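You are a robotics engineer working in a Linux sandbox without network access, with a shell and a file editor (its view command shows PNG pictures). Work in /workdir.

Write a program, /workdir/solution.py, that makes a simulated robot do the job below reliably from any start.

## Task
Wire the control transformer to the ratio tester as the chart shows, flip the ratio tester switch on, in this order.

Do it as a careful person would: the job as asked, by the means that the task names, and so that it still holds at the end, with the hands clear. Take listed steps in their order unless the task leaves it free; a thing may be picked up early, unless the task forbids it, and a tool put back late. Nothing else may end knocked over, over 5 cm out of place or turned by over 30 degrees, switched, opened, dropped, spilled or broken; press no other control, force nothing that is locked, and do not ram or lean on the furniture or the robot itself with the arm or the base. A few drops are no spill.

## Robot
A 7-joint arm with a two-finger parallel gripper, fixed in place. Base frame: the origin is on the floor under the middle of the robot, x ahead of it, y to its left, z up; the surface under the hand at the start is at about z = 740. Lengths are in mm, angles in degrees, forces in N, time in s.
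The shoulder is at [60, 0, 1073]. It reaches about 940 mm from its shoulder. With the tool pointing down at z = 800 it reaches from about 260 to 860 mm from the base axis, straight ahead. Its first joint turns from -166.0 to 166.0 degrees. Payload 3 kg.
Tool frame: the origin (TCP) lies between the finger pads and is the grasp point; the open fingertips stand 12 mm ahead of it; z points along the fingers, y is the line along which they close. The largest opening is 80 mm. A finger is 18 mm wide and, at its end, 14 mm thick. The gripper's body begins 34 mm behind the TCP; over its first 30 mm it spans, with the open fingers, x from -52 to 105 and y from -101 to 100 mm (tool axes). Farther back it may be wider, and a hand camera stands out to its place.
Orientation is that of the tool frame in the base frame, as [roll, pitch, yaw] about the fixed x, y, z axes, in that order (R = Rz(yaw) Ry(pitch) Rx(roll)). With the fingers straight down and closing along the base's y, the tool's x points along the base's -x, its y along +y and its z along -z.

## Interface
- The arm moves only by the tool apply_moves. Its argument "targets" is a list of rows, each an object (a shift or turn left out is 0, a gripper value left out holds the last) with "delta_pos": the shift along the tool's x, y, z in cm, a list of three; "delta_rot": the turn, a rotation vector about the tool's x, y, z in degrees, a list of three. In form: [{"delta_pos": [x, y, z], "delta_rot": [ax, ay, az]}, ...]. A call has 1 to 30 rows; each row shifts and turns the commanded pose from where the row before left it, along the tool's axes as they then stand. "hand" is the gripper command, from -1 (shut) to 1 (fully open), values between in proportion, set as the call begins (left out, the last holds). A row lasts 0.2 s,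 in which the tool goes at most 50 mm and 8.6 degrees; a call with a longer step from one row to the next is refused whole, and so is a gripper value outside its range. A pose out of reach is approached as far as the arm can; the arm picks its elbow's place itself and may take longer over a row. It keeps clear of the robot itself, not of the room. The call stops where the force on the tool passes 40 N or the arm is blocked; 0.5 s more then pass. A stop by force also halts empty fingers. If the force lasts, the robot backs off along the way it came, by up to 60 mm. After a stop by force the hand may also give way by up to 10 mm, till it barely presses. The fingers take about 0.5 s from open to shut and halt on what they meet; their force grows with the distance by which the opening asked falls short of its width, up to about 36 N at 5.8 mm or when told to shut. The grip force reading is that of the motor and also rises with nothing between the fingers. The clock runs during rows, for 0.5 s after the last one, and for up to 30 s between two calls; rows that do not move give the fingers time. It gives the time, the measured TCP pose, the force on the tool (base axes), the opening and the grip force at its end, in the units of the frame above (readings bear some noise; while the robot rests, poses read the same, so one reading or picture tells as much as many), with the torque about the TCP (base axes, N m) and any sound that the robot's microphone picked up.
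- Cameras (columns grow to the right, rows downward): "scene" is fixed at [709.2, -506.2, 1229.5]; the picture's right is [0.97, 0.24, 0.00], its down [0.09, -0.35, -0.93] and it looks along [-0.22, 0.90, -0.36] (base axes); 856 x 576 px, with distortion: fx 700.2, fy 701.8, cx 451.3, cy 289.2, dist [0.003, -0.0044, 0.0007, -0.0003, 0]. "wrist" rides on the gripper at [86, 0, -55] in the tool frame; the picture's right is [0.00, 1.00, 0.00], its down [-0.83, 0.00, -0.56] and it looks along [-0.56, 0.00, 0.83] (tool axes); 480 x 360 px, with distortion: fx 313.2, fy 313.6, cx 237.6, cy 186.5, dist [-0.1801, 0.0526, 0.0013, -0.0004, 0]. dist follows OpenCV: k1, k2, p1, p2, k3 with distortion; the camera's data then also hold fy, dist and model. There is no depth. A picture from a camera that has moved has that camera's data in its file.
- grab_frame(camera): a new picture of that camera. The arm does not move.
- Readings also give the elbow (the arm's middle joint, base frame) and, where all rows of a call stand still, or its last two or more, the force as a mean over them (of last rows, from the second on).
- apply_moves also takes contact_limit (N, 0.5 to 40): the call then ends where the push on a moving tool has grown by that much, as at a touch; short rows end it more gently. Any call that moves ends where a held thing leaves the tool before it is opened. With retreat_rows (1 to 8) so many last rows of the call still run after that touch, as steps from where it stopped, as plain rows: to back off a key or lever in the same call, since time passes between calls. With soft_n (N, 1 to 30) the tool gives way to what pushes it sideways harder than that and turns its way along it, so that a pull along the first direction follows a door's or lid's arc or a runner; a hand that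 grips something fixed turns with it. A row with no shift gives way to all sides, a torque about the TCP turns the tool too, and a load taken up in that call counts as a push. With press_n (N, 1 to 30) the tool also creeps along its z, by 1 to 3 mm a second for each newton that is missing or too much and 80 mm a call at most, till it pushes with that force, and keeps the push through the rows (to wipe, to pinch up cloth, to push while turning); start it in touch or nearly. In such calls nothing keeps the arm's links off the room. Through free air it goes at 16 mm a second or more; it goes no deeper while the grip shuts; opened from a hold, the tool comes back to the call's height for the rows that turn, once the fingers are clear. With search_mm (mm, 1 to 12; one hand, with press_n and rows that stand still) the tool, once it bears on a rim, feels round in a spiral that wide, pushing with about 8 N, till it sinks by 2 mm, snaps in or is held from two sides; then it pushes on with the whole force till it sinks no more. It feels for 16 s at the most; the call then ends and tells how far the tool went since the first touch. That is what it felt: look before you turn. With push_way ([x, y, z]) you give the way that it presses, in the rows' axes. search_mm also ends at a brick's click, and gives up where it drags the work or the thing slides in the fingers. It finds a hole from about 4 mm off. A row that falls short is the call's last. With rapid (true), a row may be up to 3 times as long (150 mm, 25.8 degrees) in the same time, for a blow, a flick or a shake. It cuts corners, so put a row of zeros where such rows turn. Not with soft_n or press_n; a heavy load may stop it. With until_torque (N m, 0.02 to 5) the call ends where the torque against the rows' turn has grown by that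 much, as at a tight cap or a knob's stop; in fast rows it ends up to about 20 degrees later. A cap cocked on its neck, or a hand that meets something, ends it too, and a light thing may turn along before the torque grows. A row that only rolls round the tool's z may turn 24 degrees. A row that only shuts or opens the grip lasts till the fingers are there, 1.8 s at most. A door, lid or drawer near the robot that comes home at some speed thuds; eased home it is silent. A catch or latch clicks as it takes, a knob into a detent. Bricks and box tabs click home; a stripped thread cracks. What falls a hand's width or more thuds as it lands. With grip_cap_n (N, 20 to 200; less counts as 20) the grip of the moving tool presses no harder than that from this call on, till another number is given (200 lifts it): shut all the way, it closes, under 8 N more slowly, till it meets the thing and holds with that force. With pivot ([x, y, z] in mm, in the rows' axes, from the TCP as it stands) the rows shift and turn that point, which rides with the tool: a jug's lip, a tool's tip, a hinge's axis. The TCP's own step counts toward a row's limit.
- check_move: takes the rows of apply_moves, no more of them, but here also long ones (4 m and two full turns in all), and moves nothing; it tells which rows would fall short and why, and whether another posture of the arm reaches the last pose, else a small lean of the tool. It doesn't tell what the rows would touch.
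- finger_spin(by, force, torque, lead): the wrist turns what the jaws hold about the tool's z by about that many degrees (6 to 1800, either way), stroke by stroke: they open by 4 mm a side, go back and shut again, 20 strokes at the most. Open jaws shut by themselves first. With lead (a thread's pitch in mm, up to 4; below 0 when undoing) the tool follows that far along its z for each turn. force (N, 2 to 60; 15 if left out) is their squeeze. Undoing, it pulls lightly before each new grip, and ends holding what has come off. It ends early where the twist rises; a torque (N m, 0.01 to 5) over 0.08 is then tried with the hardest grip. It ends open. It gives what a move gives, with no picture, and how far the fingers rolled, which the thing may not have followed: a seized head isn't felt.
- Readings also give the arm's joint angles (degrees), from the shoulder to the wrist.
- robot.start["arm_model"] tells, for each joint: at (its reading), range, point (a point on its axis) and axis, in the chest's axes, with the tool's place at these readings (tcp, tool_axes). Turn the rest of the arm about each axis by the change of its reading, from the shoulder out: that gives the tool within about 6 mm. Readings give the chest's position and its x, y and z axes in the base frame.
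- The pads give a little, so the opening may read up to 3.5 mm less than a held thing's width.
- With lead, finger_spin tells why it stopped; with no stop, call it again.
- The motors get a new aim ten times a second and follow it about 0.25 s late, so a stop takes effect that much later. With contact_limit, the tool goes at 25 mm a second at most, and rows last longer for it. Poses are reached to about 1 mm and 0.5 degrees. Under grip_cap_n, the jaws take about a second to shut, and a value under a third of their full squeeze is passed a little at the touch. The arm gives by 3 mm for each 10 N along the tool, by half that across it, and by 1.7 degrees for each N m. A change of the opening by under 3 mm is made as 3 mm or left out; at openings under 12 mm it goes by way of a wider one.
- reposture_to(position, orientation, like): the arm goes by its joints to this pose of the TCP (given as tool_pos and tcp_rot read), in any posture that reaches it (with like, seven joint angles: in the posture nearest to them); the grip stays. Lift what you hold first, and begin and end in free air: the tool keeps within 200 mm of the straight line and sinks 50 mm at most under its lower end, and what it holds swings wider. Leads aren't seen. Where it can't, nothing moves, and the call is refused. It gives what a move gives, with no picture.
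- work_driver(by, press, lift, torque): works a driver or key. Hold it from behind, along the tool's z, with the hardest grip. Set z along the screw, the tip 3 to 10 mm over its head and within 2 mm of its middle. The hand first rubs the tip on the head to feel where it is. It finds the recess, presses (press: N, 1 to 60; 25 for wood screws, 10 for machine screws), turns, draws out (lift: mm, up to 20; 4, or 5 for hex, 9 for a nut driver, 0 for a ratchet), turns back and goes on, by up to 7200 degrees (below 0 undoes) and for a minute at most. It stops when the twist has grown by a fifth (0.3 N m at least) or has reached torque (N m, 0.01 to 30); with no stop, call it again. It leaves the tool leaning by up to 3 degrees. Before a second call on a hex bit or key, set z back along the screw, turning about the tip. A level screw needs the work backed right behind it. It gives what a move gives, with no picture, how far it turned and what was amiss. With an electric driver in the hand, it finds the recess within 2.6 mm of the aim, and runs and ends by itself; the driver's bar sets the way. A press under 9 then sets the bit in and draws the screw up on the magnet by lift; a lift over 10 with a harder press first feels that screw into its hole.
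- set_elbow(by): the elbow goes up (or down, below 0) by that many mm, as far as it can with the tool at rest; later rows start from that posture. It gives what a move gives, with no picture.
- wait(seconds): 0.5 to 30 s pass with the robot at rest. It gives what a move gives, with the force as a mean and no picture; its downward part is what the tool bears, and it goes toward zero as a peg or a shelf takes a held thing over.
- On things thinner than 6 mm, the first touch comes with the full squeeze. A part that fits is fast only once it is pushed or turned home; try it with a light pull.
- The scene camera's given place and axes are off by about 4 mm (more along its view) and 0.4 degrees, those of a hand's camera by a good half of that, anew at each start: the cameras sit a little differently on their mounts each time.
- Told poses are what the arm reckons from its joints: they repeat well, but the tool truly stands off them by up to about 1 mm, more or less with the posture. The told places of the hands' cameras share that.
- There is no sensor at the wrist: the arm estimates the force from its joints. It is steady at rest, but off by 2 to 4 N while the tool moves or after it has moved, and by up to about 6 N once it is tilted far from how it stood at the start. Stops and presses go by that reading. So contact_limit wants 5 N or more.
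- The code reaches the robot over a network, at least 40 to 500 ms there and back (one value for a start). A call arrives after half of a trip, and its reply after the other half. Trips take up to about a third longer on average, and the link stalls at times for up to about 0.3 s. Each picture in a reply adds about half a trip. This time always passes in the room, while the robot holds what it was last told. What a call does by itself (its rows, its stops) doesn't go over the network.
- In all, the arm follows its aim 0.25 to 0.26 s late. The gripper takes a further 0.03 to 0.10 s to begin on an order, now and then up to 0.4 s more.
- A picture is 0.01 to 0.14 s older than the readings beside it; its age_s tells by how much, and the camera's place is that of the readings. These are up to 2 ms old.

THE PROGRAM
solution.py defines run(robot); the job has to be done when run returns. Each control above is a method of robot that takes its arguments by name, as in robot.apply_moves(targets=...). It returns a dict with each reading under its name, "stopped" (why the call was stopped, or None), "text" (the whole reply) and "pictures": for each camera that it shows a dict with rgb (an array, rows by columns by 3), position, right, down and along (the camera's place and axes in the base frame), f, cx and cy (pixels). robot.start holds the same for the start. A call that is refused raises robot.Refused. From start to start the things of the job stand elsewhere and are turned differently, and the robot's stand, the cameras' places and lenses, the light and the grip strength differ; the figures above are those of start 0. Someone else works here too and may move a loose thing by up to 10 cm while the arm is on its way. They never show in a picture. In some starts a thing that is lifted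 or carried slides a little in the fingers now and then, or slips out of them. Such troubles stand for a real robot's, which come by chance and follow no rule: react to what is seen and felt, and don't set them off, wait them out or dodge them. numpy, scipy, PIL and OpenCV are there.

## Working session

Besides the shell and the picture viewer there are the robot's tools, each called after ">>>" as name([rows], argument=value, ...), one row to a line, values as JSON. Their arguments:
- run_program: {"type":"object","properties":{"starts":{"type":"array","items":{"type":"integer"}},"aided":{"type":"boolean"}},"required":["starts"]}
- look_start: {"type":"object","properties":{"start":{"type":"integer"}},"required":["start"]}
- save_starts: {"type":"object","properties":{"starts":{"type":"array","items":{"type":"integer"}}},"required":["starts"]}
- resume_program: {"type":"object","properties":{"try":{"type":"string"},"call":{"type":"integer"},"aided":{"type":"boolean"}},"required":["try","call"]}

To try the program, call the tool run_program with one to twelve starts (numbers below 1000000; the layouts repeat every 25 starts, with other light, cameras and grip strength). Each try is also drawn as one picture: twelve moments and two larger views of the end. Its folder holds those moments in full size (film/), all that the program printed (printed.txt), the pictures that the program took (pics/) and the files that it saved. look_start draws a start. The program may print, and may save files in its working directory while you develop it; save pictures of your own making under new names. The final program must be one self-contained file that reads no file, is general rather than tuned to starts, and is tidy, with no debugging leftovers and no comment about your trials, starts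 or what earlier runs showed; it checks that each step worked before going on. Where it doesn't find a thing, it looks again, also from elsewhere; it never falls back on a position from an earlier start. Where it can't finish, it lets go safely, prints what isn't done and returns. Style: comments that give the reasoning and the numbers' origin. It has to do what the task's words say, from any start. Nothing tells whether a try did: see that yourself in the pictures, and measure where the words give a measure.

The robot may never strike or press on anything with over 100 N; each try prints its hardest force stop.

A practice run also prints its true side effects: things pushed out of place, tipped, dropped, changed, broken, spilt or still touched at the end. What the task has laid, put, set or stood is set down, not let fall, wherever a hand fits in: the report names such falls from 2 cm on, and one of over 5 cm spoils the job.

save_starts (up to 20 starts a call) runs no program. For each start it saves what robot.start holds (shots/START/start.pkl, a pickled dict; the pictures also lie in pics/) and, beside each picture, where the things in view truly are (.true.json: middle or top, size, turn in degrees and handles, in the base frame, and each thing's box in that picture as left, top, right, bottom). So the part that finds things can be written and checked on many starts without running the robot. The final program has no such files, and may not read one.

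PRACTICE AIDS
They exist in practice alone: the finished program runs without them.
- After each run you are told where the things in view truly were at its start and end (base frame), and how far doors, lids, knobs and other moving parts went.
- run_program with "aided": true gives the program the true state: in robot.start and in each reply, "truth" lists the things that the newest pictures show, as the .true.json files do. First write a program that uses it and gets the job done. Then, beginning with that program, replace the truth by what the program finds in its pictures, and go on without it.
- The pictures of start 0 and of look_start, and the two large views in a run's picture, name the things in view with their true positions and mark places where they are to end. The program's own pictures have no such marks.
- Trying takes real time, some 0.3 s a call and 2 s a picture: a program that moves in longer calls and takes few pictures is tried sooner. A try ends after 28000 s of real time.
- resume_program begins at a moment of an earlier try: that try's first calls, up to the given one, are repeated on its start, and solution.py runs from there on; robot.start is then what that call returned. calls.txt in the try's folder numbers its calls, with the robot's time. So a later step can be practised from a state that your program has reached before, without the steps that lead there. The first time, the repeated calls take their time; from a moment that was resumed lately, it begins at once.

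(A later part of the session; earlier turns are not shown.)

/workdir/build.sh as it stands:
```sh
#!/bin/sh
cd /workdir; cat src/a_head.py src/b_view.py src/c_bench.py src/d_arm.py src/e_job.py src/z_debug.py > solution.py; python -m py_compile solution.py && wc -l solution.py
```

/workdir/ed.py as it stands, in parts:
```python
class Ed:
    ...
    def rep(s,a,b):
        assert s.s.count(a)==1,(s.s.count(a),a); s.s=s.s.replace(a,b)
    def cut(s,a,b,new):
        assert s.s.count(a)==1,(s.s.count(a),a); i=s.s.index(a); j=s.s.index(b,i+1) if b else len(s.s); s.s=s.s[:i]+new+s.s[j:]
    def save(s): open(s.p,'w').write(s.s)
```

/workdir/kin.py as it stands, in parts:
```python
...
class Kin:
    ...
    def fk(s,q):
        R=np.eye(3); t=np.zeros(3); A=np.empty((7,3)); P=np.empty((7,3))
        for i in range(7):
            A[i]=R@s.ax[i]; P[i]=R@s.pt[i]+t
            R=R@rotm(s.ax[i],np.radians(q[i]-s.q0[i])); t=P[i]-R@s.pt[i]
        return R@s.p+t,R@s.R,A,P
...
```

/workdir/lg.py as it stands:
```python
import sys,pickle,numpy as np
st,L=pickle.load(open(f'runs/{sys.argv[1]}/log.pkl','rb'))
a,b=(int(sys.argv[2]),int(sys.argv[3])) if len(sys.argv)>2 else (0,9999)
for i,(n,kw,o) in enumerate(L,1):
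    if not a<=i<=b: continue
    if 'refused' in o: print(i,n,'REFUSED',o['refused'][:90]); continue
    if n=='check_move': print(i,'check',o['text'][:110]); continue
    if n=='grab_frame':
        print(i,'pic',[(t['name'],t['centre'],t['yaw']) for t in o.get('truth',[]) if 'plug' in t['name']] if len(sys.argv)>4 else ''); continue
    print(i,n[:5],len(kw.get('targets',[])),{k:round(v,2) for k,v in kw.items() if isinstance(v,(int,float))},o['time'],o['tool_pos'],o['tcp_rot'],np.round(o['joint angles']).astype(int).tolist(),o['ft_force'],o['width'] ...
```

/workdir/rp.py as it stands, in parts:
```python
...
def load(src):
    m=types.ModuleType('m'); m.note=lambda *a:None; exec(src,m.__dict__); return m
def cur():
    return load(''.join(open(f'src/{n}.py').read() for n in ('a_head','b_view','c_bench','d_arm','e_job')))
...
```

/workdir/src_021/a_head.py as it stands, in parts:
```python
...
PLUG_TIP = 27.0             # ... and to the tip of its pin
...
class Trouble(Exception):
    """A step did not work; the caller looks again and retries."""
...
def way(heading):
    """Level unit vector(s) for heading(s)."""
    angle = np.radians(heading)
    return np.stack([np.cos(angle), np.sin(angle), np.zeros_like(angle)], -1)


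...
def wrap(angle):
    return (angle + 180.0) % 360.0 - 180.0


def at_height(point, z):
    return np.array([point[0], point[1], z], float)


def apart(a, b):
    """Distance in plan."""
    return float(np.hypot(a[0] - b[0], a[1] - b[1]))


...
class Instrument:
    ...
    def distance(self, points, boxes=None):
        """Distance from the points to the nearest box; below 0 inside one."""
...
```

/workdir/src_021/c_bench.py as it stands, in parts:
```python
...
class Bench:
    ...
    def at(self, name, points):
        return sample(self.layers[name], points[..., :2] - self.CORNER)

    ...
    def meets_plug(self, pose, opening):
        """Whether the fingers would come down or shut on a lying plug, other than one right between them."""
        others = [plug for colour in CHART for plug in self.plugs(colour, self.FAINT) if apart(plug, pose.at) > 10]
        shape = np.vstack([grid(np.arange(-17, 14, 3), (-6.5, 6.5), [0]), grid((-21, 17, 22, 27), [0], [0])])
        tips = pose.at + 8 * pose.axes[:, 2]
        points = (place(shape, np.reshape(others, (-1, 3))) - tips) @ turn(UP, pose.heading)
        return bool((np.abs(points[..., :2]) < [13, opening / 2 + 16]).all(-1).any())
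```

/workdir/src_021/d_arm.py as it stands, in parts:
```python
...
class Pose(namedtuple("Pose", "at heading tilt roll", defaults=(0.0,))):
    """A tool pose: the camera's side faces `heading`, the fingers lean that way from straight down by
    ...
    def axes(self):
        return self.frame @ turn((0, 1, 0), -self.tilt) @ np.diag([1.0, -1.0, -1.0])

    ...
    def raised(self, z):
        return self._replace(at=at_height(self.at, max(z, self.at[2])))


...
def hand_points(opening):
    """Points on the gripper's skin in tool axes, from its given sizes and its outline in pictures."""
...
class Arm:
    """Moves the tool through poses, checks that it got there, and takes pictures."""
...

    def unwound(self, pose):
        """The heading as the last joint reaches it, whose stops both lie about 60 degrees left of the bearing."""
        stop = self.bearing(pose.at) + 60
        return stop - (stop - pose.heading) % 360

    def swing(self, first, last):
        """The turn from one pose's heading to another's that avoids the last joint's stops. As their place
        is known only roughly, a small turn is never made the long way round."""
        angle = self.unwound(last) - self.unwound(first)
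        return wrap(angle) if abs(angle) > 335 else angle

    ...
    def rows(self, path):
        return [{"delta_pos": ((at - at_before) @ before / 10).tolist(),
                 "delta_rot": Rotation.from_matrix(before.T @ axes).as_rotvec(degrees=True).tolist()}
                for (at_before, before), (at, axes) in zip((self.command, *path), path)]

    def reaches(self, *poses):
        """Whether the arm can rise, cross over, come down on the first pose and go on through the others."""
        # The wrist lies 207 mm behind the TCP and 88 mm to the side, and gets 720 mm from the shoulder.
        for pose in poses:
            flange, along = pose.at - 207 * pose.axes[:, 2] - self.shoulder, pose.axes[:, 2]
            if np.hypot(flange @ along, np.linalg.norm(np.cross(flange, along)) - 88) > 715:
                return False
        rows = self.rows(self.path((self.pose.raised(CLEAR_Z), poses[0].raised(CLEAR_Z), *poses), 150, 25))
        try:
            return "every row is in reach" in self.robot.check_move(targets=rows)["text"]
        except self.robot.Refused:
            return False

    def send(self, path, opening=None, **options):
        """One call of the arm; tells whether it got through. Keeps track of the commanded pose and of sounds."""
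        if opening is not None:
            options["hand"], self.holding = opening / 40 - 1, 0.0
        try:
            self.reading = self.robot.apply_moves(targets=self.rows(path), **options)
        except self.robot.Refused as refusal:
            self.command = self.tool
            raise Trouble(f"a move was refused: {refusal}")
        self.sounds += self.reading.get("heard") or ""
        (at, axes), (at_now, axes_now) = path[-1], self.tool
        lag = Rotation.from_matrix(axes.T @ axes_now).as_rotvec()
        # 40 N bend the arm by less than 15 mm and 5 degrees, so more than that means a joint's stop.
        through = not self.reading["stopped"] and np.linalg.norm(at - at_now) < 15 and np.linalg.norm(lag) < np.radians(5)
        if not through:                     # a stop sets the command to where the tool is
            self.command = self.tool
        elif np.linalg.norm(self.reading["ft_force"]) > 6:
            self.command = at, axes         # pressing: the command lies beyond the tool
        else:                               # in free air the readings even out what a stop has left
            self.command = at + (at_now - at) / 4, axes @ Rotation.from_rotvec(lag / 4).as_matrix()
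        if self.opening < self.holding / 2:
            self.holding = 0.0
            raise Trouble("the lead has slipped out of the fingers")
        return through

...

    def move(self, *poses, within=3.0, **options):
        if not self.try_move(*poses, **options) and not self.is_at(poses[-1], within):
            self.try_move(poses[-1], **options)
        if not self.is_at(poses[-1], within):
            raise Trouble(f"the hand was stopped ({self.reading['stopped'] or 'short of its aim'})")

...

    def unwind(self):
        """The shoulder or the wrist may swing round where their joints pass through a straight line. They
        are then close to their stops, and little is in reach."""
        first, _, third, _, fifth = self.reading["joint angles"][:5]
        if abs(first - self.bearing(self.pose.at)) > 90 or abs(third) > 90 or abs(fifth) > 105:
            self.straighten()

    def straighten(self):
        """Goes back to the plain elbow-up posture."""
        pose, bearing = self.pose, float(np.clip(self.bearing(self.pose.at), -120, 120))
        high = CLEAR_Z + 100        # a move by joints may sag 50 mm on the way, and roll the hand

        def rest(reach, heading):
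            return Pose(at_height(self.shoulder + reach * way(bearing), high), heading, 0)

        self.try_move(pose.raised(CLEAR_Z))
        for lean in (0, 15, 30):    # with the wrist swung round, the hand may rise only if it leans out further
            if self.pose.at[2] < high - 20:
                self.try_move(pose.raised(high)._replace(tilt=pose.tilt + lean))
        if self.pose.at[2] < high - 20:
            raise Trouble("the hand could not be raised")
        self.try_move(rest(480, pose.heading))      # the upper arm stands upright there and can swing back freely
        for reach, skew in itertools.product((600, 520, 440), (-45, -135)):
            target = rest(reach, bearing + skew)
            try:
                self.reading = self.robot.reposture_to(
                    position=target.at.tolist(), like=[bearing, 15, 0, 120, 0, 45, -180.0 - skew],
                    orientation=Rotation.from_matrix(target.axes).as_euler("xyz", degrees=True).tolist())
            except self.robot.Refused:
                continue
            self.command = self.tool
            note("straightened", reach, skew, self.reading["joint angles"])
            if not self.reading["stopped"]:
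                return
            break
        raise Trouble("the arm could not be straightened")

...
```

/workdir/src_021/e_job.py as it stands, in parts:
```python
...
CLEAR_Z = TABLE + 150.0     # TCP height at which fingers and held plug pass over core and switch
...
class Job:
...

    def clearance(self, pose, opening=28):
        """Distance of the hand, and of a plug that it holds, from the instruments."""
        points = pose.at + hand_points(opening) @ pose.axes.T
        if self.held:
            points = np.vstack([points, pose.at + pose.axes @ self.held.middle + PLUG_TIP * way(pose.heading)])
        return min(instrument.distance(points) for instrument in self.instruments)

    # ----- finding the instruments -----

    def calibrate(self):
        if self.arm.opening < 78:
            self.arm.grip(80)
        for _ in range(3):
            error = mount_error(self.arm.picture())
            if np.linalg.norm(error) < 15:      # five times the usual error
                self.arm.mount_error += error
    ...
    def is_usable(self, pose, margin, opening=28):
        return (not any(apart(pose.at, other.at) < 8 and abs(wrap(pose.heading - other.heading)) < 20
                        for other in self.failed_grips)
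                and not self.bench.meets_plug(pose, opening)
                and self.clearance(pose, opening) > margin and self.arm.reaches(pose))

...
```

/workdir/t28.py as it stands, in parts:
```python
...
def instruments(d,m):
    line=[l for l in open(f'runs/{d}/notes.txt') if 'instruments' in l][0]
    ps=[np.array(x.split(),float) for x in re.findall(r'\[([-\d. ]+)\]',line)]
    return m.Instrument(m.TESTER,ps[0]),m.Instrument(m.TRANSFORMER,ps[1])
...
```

```bash
cd /workdir && cat > t31.py <<'E'
from t28 import *
from kin import Kin
import glob
m=cur(); rows=[]
for d in sorted(glob.glob('runs/01[567]_*')+glob.glob('runs/02[01]_*')):
    try: te,tr=instruments(d[5:],m); st,L=pickle.load(open(d+'/log.pkl','rb'))
    except Exception as x: continue
    K=Kin(st); sh=np.array(st['chest position'])+[60,0,0]
    for i,(n,kw,o) in enumerate(L,1):
        if 'joint angles' not in o: continue
        p,R,A,P=K.fk(np.array(o['joint angles']))
        D=lambda pts:min(one.distance(pts,one.model['boxes']) for one in (te,tr))
        act=D(P[5]+A[5]*np.linspace(0,90,7)[:,None])
        along=R[:,2]; fl=p-207*along; ac=np.cross(along,sh-fl); ac/=np.linalg.norm(ac)
        W=fl+88*np.cross(ac,along)+np.outer((0,-45,45,-90,90),ac)
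        fore=D(P[3]+(P[5]-P[3])*np.linspace(0,1,15)[:,None])
        rows.append((d[5:],i,'leant' in o['text'],round(act),round(D(W)),round(fore),round(np.linalg.norm(W[0]-P[5])),o['tool_pos'][2],o['tcp_rot']))
print(len(rows))
for k,name in ((3,'actual'),(4,'pred'),(5,'forearm')):
    print(name); seen=set()
    for r in sorted(rows,key=lambda r:r[k]):
        if (r[0] not in seen and len(seen)<14): print('  ',r)
        seen.add(r[0])
E
python t31.py
```

```text
12273
actual
   ('015_start0', 232, True, 41, 35, 103, 28, 757.5, [-179.9, -24.9, 8.6])
   ('021_start75', 375, True, 52, 51, 100, 4, 774.9, [-179.9, -25.4, 8.8])
   ('017_start64', 269, False, 53, 52, 101, 27, 762.6, [-179.7, -27.5, -5.3])
   ('020_start94', 276, False, 54, 56, 115, 3, 760.4, [179.9, -27.9, -38.8])
   ('017_start74', 427, False, 59, 56, 119, 8, 755.8, [-180.0, -25.1, -26.2])
   ('020_start52', 141, False, 67, 57, 68, 55, 755.6, [-179.8, -25.0, 87.8])
   ('017_start65', 213, False, 68, 63, 128, 17, 755.5, [179.8, -24.8, -2.2])
   ('015_start2', 878, False, 70, 52, 70, 53, 755.4, [-179.9, -25.1, 128.0])
   ('016_start2', 299, False, 70, 62, 74, 67, 756.6, [179.8, -25.0, 82.1])
   ('017_start71', 600, False, 73, 75, 103, 24, 768.1, [-179.8, -25.1, -11.0])
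   ('021_start76', 380, False, 73, 70, 120, 17, 756.0, [-180.0, -25.0, 20.8])
   ('020_start57', 253, False, 76, 61, 123, 35, 755.7, [179.9, -24.9, -21.9])
   ('017_start61', 373, False, 78, 94, 116, 26, 756.0, [-179.8, -24.9, -14.2])
   ('017_start66', 312, False, 79, 85, 128, 43, 755.8, [-180.0, -25.0, -0.1])
pred
   ('015_start0', 232, True, 41, 35, 103, 28, 757.5, [-179.9, -24.9, 8.6])
   ('017_start68', 255, False, 89, 41, 163, 45, 755.6, [-180.0, -25.0, 5.9])
   ('021_start75', 450, False, 56, 49, 122, 31, 755.8, [-180.0, -24.9, 4.8])
   ('015_start2', 878, False, 70, 52, 70, 53, 755.4, [-179.9, -25.1, 128.0])
   ('016_start2', 363, False, 70, 52, 70, 54, 755.6, [-179.9, -25.1, 131.9])
   ('017_start64', 268, False, 54, 52, 102, 27, 762.5, [179.9, -27.5, -5.1])
   ('017_start69', 640, False, 81, 54, 111, 60, 755.8, [-180.0, -25.0, -7.9])
   ('020_start52', 201, False, 71, 54, 71, 54, 755.7, [-179.8, -24.9, 130.7])
   ('020_start94', 233, False, 59, 55, 87, 21, 755.2, [179.9, -24.9, -7.0])
   ('017_start74', 427, False, 59, 56, 119, 8, 755.8, [-180.0, -25.1, -26.2])
   ('021_start124', 408, False, 88, 56, 148, 43, 755.3, [179.9, -24.9, -24.2])
   ('020_start99', 279, False, 83, 57, 143, 38, 756.1, [179.8, -25.0, -21.8])
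   ('016_start7', 204, False, 107, 61, 152, 71, 756.4, [-180.0, -24.9, -14.0])
   ('020_start57', 253, False, 76, 61, 123, 35, 755.7, [179.9, -24.9, -21.9])
forearm
   ('020_start52', 141, False, 67, 57, 68, 55, 755.6, [-179.8, -25.0, 87.8])
   ('015_start2', 878, False, 70, 52, 70, 53, 755.4, [-179.9, -25.1, 128.0])
   ('016_start2', 363, False, 70, 52, 70, 54, 755.6, [-179.9, -25.1, 131.9])
   ('021_start78', 117, False, 80, 63, 80, 48, 755.6, [-179.8, -25.0, 49.0])
   ('020_start53', 97, False, 81, 65, 81, 49, 756.1, [-179.9, -25.0, 49.1])
   ('020_start94', 233, False, 59, 55, 87, 21, 755.2, [179.9, -24.9, -7.0])
   ('020_start96', 74, False, 91, 66, 91, 33, 756.1, [-179.9, -25.2, 95.9])
   ('021_start75', 412, False, 52, 53, 91, 5, 755.2, [179.9, -25.2, 31.2])
   ('017_start65', 182, False, 77, 76, 95, 2, 755.2, [-180.0, -24.8, 21.0])
   ('021_start79', 183, False, 97, 69, 97, 51, 756.0, [179.8, -25.0, 42.9])
   ('017_start71', 35, False, 98, 82, 98, 54, 755.6, [-179.7, -25.0, 71.0])
   ('016_start8', 104, False, 99, 87, 99, 26, 758.8, [-179.9, -14.8, 109.1])
   ('020_start58', 119, False, 99, 86, 99, 26, 759.2, [-179.9, -15.0, 108.8])
   ('017_start64', 269, False, 53, 52, 101, 27, 762.6, [-179.7, -27.5, -5.3])
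```

```bash
cd /workdir && tail -22 runs/022_start83/solution.py; cat runs/022_start83/printed.txt | cut -c1-260 | tail; python lg.py 021_start83 125 150 | cut -c1-200
```

```text
def run(robot):
    r = robot.start
    print(r["joint angles"], r["elbow"], r["tool_pos"])
    for by in (400, 400):
        try:
            r = robot.set_elbow(by=by)
        except robot.Refused as x:
            print("refused", x); break
        print(r["time"], r["joint angles"], r["elbow"], r["tool_pos"], r["tcp_rot"], r["stopped"], r["text"].split("elbow:")[1][:260])
[164.0, 22.5, -87.8, 155.8, 51.7, 17.3, -9.5] [-36.0, 113.1, 1364.0] [250.2, 382.4, 889.9]
187.7 [163.9, 22.6, -87.7, 155.8, 51.5, 17.3, -9.3] [-36.0, 113.9, 1363.9] [250.5, 382.4, 889.8] [179.7, 14.8, -140.8] None  [-36.0, 113.9, 1363.9]
out of reach, approached as far as the arm can: row 1
chest position: [0.1, -0.1, 1073.0]
chest axes: [[1.0, 0.0, 0.0], [0.0, 1.0, 0.0], [0.0, 0.0, 1.0]]
188.6 [163.9, 22.5, -87.7, 155.8, 51.5, 17.3, -9.3] [-36.0, 113.9, 1363.9] [250.4, 382.3, 889.8] [179.6, 14.8, -140.8] None  [-36.0, 113.9, 1363.9]
out of reach, approached as far as the arm can: row 1
chest position: [0.1, -0.1, 1073.0]
chest axes: [[1.0, 0.0, 0.0], [0.0, 1.0, 0.0], [0.0, 0.0, 1.0]]
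125 apply 30 {'hand': -0.55} 151.4 [325.7, 536.0, 889.9] [-180.0, 13.7, -134.6] [113, 29, -47, 125, 36, 26, -5] [0.5, -0.1, 0.0] 17.9  
126 apply 1 {'hand': -0.55} 152.2 [323.5, 529.8, 889.8] [179.6, 15.1, -141.0] [116, 30, -50, 126, 36, 24, 2] [1.2, -1.2, -0.2] 17.9  
127 apply 4 {} 153.6 [323.3, 530.2, 767.7] [-179.8, 15.1, -140.8] [101, 43, -31, 121, 50, 14, -8] [0.8, 0.1, 0.4] 17.9  
128 apply 4 {'contact_limit': 8} 154.9 [323.4, 529.7, 754.5] [-179.8, 15.0, -140.8] [99, 44, -28, 120, 52, 12, -9] [1.0, -1.1, 0.7] 17.9  
129 apply 1 {'hand': -1.0} 155.9 [323.4, 529.9, 754.3] [-179.8, 15.0, -140.8] [99, 45, -28, 120, 52, 12, -9] [0.9, -0.6, 0.4] 2.3  
130 apply 5 {'contact_limit': 14.0} 163.0 [253.2, 473.3, 826.2] [-179.8, 15.0, -140.8] [118, 28, -41, 140, 44, 11, 0] [0.1, 0.5, -0.1] 2.3  
131 apply 3 {'contact_limit': 14.0} 167.0 [206.7, 435.3, 764.2] [179.8, 14.7, -141.4] [104, 30, -18, 143, 60, -3, -10] [0.9, -0.6, 0.1] 2.3  
132 apply 3 {'contact_limit': 6} 168.2 [206.6, 436.7, 756.9] [179.8, 14.7, -141.3] [101, 31, -15, 142, 61, -4, -11] [0.5, -0.1, -0.2] 2.3  
133 apply 1 {'hand': -0.4} 169.2 [206.7, 436.6, 756.9] [179.8, 14.7, -140.8] [100, 31, -14, 142, 61, -4, -12] [1.0, -0.7, 0.2] 24.3  
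134 apply 2 {'contact_limit': 10} 172.7 [206.1, 436.2, 829.8] [179.8, 14.7, -140.8] [130, 23, -46, 149, 46, 7, 3] [-0.3, -1.7, -1.2] 24.3  
135 apply 1 {'hand': 1.0} 173.8 [206.1, 436.3, 829.8] [179.8, 14.7, -140.8] [130, 23, -46, 149, 47, 7, 2] [-0.3, -1.6, -1.1] 80.2  
136 apply 2 {'contact_limit': 10} 177.7 [162.3, 490.4, 830.0] [179.9, 14.7, -140.8] [132, 27, -45, 142, 36, 12, 18] [0.9, -1.3, -1.6] 80.2  
137 apply 4 {'contact_limit': 10} 183.9 [250.9, 382.3, 829.8] [179.8, 14.7, -140.8] [112, 15, -37, 156, 38, 0, 0] [0.4, 0.1, 0.7] 80.2  
138 apply 2 {'contact_limit': 14.0} 186.8 [250.4, 382.3, 890.0] [179.5, 14.8, -140.7] [164, 22, -88, 156, 52, 17, -10] [1.4, -1.1, -0.4] 80.2  
139 apply 1 {} 187.6 [250.0, 382.7, 890.0] [179.6, 14.7, -140.8] [164, 24, -87, 155, 54, 18, -11] [0.3, -0.4, 0.1] 80.2  
140 apply 3 {} 188.4 [250.0, 382.7, 890.0] [179.7, 14.8, -140.7] [164, 24, -87, 155, 54, 18, -11] [0.6, -0.6, 0.1] 80.2  
141 apply 3 {} 189.2 [250.0, 382.7, 890.0] [179.6, 14.8, -140.8] [164, 24, -87, 155, 54, 18, -11] [0.6, -0.6, 0.1] 80.2  
142 apply 5 {} 190.0 [250.0, 382.8, 890.0] [179.7, 14.8, -140.7] [164, 24, -87, 155, 54, 18, -11] [0.5, -0.6, 0.1] 80.2  
143 apply 1 {'hand': 1.0} 190.8 [250.0, 382.8, 890.0] [179.7, 14.8, -140.7] [164, 24, -87, 155, 54, 18, -11] [0.6, -0.6, 0.0] 80.2  
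144 apply 1 {'contact_limit': 14.0} 191.5 [250.0, 382.7, 890.0] [179.7, 14.8, -140.7] [164, 24, -87, 155, 54, 18, -11] [0.6, -0.6, 0.1] 80.2  
145 apply 11 {'hand': 1.0} 194.3 [605.7, 362.4, 969.2] [179.9, -0.2, -135.1] [82, 41, -60, 98, 39, 64, -34] [0.5, -0.4, -0.8] 80.2  
146 pic 
147 check every row is in reach
148 apply 22 {'hand': 1.0} 199.7 [708.6, 130.7, 1030.0] [-180.0, -30.2, 6.1] [48, 15, -37, 121, 14, 18, -184] [-0.6, 0.1, 0.3] 80.2  
149 pic 
150 check every row is in reach
```

```bash
cd /workdir && python - <<'E'
from ed import Ed
e=Ed('d_arm.py')
e.cut('    def reaches(self, *poses):','        rows = self.rows(self.path((self.pose.raised','''    def wrist(self, pose):
        """Points on the wrist's cross axis, its middle first. By the arm's model it lies 207 mm behind the
        TCP and 88 mm towards the shoulder; its housing juts out 90 mm to the side."""
        along = pose.axes[:, 2]
        flange = pose.at - 207 * along
        across = np.cross(along, self.shoulder - flange)
        across /= np.linalg.norm(across)
        return flange + 88 * np.cross(across, along) + np.outer((0, -45, 45, -90, 90), across)

    def reaches(self, *poses):
        """Whether the arm can rise, cross over, come down on the first pose and go on through the others."""
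        if any(np.linalg.norm(self.wrist(pose)[0] - self.shoulder) > 715 for pose in poses):
            return False        # the stretched arm is 720 mm long
''')
e.cut('    def send(self','    def move(self','''    def lag(self, at, axes):
        """How far the tool is from a place and its axes: mm and degrees."""
        at_now, axes_now = self.tool
        return np.array([np.linalg.norm(at - at_now), np.degrees(Rotation.from_matrix(axes.T @ axes_now).magnitude())])

    def is_at(self, pose, within=3.0):
        return self.lag(pose.at, pose.axes).max() < within

    def send(self, path, opening=None, **options):
        """One call of the arm; tells whether it got through. Keeps track of the commanded pose and of sounds."""
        if opening is not None:
            options["hand"], self.holding = opening / 40 - 1, 0.0
        (at, axes), height = path[-1], self.pose.at[2]
        try:
            self.reading = self.robot.apply_moves(targets=self.rows(path), **options)
        except self.robot.Refused as refusal:
            self.command = self.tool
            raise Trouble(f"a move was refused: {refusal}")
        self.sounds += self.reading.get("heard") or ""
        # 40 N bend the arm by less than 15 mm and 5 degrees, so more than that means a joint's stop.
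        through = (not self.reading["stopped"] and "out of reach" not in self.reading["text"]
                   and (self.lag(at, axes) < (15, 5)).all())
        if not through:                     # a stop sets the command to where the tool is
            self.command = self.tool
        elif np.linalg.norm(self.reading["ft_force"]) > 6:
            self.command = at, axes         # pressing: the command lies beyond the tool
        else:                               # in free air the readings even out what a stop has left
            at_now, axes_now = self.tool
            twist = Rotation.from_matrix(axes.T @ axes_now).as_rotvec()
            self.command = at + (at_now - at) / 4, axes @ Rotation.from_rotvec(twist / 4).as_matrix()
        if self.opening < self.holding / 2:
            self.holding = 0.0
            raise Trouble("the lead has slipped out of the fingers")
        if "leant" in self.reading["text"] and at[2] < height - 2:      # the force stops don't feel the arm's links
            raise Trouble("the arm has touched something on its way down")
        return through

    def try_move(self, *poses, step=40.0, **options):
        """Goes through the poses till something stops it; tells whether something did."""
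        path = self.path(poses, step)
        if (self.lag(*self.command) > (8, 1.5)).any():      # else the first row would be too long
            path.insert(0, self.tool)
        while path and self.send(path[:30], **options):
            path = path[30:]
        return bool(self.reading["stopped"])

''')
e.cut('    def unwind(self):','        for reach, skew in itertools.product((600','''    def unwind(self):
        """The shoulder or the wrist may swing round where their joints pass through a straight line. They
        are then close to their stops, and little is in reach."""
        pose = self.pose
        bearing = self.bearing(pose.at)
        first, _, third, _, fifth, _, last = self.reading["joint angles"]
        plain_last = bearing - self.unwound(pose) - 180     # the last joint's angle with the elbow straight up
        if max(abs(first - bearing), abs(third)) > 60 or abs(fifth) > 90 or abs(last - plain_last) > 100:
            self.straighten()

    def straighten(self):
        """Goes back to the plain elbow-up posture."""
        pose, bearing = self.pose, float(np.clip(self.bearing(self.pose.at), -120, 120))
        high = CLEAR_Z + 100        # a move by joints may sag 50 mm on the way, and roll the hand

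        def rest(reach, heading, aside=0):
            return Pose(at_height(self.shoulder + reach * way(bearing + aside), high), heading, 0)

        self.try_move(pose.raised(CLEAR_Z))
        # With the wrist swung round, the hand may rise only if it leans out further; with the first joint
        # at its stop, only if it goes outwards and away from that stop.
        ways_up = [pose.raised(high)._replace(tilt=pose.tilt + lean) for lean in (0, 15, 30)]
        if self.pose.at[2] > CLEAR_Z - 5:
            ways_up.append(rest(620, pose.heading, -30 * np.sign(self.reading["joint angles"][0] - bearing)))
        for way_up in ways_up:
            if self.pose.at[2] < high - 20:
                self.try_move(way_up)
        if self.pose.at[2] < high - 20:
            raise Trouble("the hand could not be raised")
        self.try_move(rest(480, pose.heading))      # the upper arm stands upright there and can swing back freely
''')
e.save()
e=Ed('e_job.py')
e.cut('        """Distance of the hand, and of a plug','    # ----- finding the instruments','''        """Distance of the hand, of a plug that it holds and of the wrist (55 mm in radius) from the instruments."""
        points = pose.at + hand_points(opening) @ pose.axes.T
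        if self.held:
            points = np.vstack([points, pose.at + pose.axes @ self.held.middle + PLUG_TIP * way(pose.heading)])
        wrist = self.arm.wrist(pose)
        return min(min(one.distance(points), one.distance(wrist) - 55) for one in self.instruments)

''')
e.rep('''        return (not any(apart(pose.at, other.at) < 8 and abs(wrap(pose.heading - other.heading)) < 20
                        for other in self.failed_grips)
                and not self.bench.meets_plug(pose, opening)
''','''        """Whether a grip has not failed before, lies off the last joint's stops, has room and is in reach."""
        return (not any(apart(pose.at, other.at) < 8 and abs(wrap(pose.heading - other.heading)) < 20
                        for other in self.failed_grips)
                and abs(wrap(pose.heading - self.arm.stop_heading(pose.at))) > 10
                and not self.bench.meets_plug(pose, opening)
''')
e.save()
e=Ed('d_arm.py')
e.cut('    def unwound(self, pose):','    def swing(','''    def stop_heading(self, point):
        """The heading at which both stops of the last joint lie, give or take 16 degrees."""
        return self.bearing(point) + 60

    def unwound(self, pose):
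        """The heading as the last joint reaches it without passing its stops."""
        stop = self.stop_heading(pose.at)
        return stop - (stop - pose.heading) % 360

''')
e.save()
E
./build.sh; cat t26.py; python - <<'E'
# how often would the new unwind trigger have fired in the 021 logs, and does plain_last match?
from rp import *
import glob
m=cur()
for d in sorted(glob.glob('runs/021_*')):
    st,L=pickle.load(open(d+'/log.pkl','rb'))
    class R: start=st
    a=m.Arm(R); rd=st; n=0; old=new=0; dev=[]
    for name,kw,o in L:
        if name=='grab_frame':
            a.reading=rd; p=a.pose; b=a.bearing(p.at); j=rd['joint angles']; pl=b-a.unwound(p)-180
            dev.append(j[6]-pl); n+=1
            old+=abs(j[0]-b)>90 or abs(j[2])>90 or abs(j[4])>105
            new+=max(abs(j[0]-b),abs(j[2]))>60 or abs(j[4])>90 or abs(j[6]-pl)>100
        elif 'tool_pos' in o: rd=o
    print(d,n,old,new,np.percentile(dev,[0,10,50,90,100]))
E
```

```text
1666 solution.py
from rp import *
import time,sys
for run,n in (('020_start98',22),('020_start58',22),('020_start98',223)):
    m0,j0,L=replay(run,n); m,j=upgrade(j0); j.bench.found={}
    j.survey=lambda:None; j.arm.unwind=lambda:None
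    m.note=lambda *a:print('   ',*a)
    t=time.time(); print(run,n,j.missing())
    c=j.next_lead(); print('  next',c,round(time.time()-t,1))
    p=j.first_plug(c,j.bench.plugs(c)); print(p,j.effort(c,p))
    j.grasp=lambda *a:None; j.deposit=lambda *a:print('deposit',a); t=time.time()
    if j.effort(c,p)==2: j.pull_out(c,p); print(time.time()-t)
runs/021_start123 90 8 17 [-27.7 -10.3  12.5  67.3 130.6]
runs/021_start124 72 2 5 [-10.   -1.8  21.9  58.9 110.9]
runs/021_start75 76 7 14 [-21.7 -11.1  17.7  56.2  92.7]
runs/021_start76 66 15 21 [-328.5   -2.1    8.4   79.2  138.8]
runs/021_start78 70 11 19 [-36.4  -4.   18.1  64.9 129. ]
runs/021_start79 68 12 17 [-26.8  -0.4  24.4  82.6 137.2]
runs/021_start80 68 6 10 [-23.5  -8.2  14.1  70.2 105.1]
runs/021_start81 68 3 10 [-30.1  -6.    6.2  36.2  80.9]
runs/021_start83 78 1 8 [-62.4  -8.8  13.3  49.7 287.9]
runs/021_start84 66 3 8 [-19.9  -5.3  17.4  44.1  80.5]
runs/021_start85 66 5 12 [-36.6  -9.8  14.3  61.  127.3]
runs/021_start87 68 7 10 [-38.   -9.5  10.3  49.7  88.6]
```

```bash
cd /workdir && python t26.py 2>&1 | cut -c1-200 | tail -20; cp -r src src_025
```

```text
020_start98 22 [('red', 'H1'), ('red', '230 V'), ('black', 'H2'), ('black', 'N'), ('yellow', 'X1'), ('yellow', '24 V'), ('blue', 'X2'), ('blue', '0 V')]
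    ranks {'red': (0, 0, 0, 1, 1150), 'black': (0, 0, 0, 1, 442), 'yellow': (0, 0, 0, 1, 611), 'blue': (0, 0, 0, 1, 304)}
  next blue 0.7
[304.2 677.5  18. ] 0
020_start58 22 [('red', 'H1'), ('red', '230 V'), ('black', 'H2'), ('black', 'N'), ('yellow', 'X1'), ('yellow', '24 V'), ('blue', 'X2'), ('blue', '0 V')]
    ranks {'red': (0, 0, 0, 1, 1150), 'black': (0, 2, 0, 1, 443), 'yellow': (0, 0, 0, 1, 525), 'blue': (0, 0, 0, 1, 52)}
  next blue 0.7
[408.5 734.2  76. ] 2
    pull Pose(at=array([348.7, 576. , 755. ]), heading=np.float64(586.0), tilt=-25, roll=0.0) Pose(at=array([254.3, 459.4, 755. ]), heading=np.float64(574.0), tilt=-25, roll=0.0) [352.1 597.9  62.5]
    pinched cable 80.0
deposit ('blue', Pose(at=array([292.1, 506.1, 767. ]), heading=np.float64(578.8), tilt=-25.0, roll=0.0), Pose(at=array([254.3, 459.4, 757. ]), heading=np.float64(574.0), tilt=-25, roll=0.0), array([35
0.39649391174316406
020_start98 223 [('black', 'H2'), ('black', 'N'), ('blue', '0 V')]
    ranks {'black': (0, 0, 0, 1, 483), 'blue': (0, 0, 0, 0, 1000)}
  next blue 0.3
Traceback (most recent call last):
  File "/workdir/t26.py", line 9, in <module>
    p=j.first_plug(c,j.bench.plugs(c)); print(p,j.effort(c,p))
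  File "<string>", line 1075, in first_plug
IndexError: list index out of range
```

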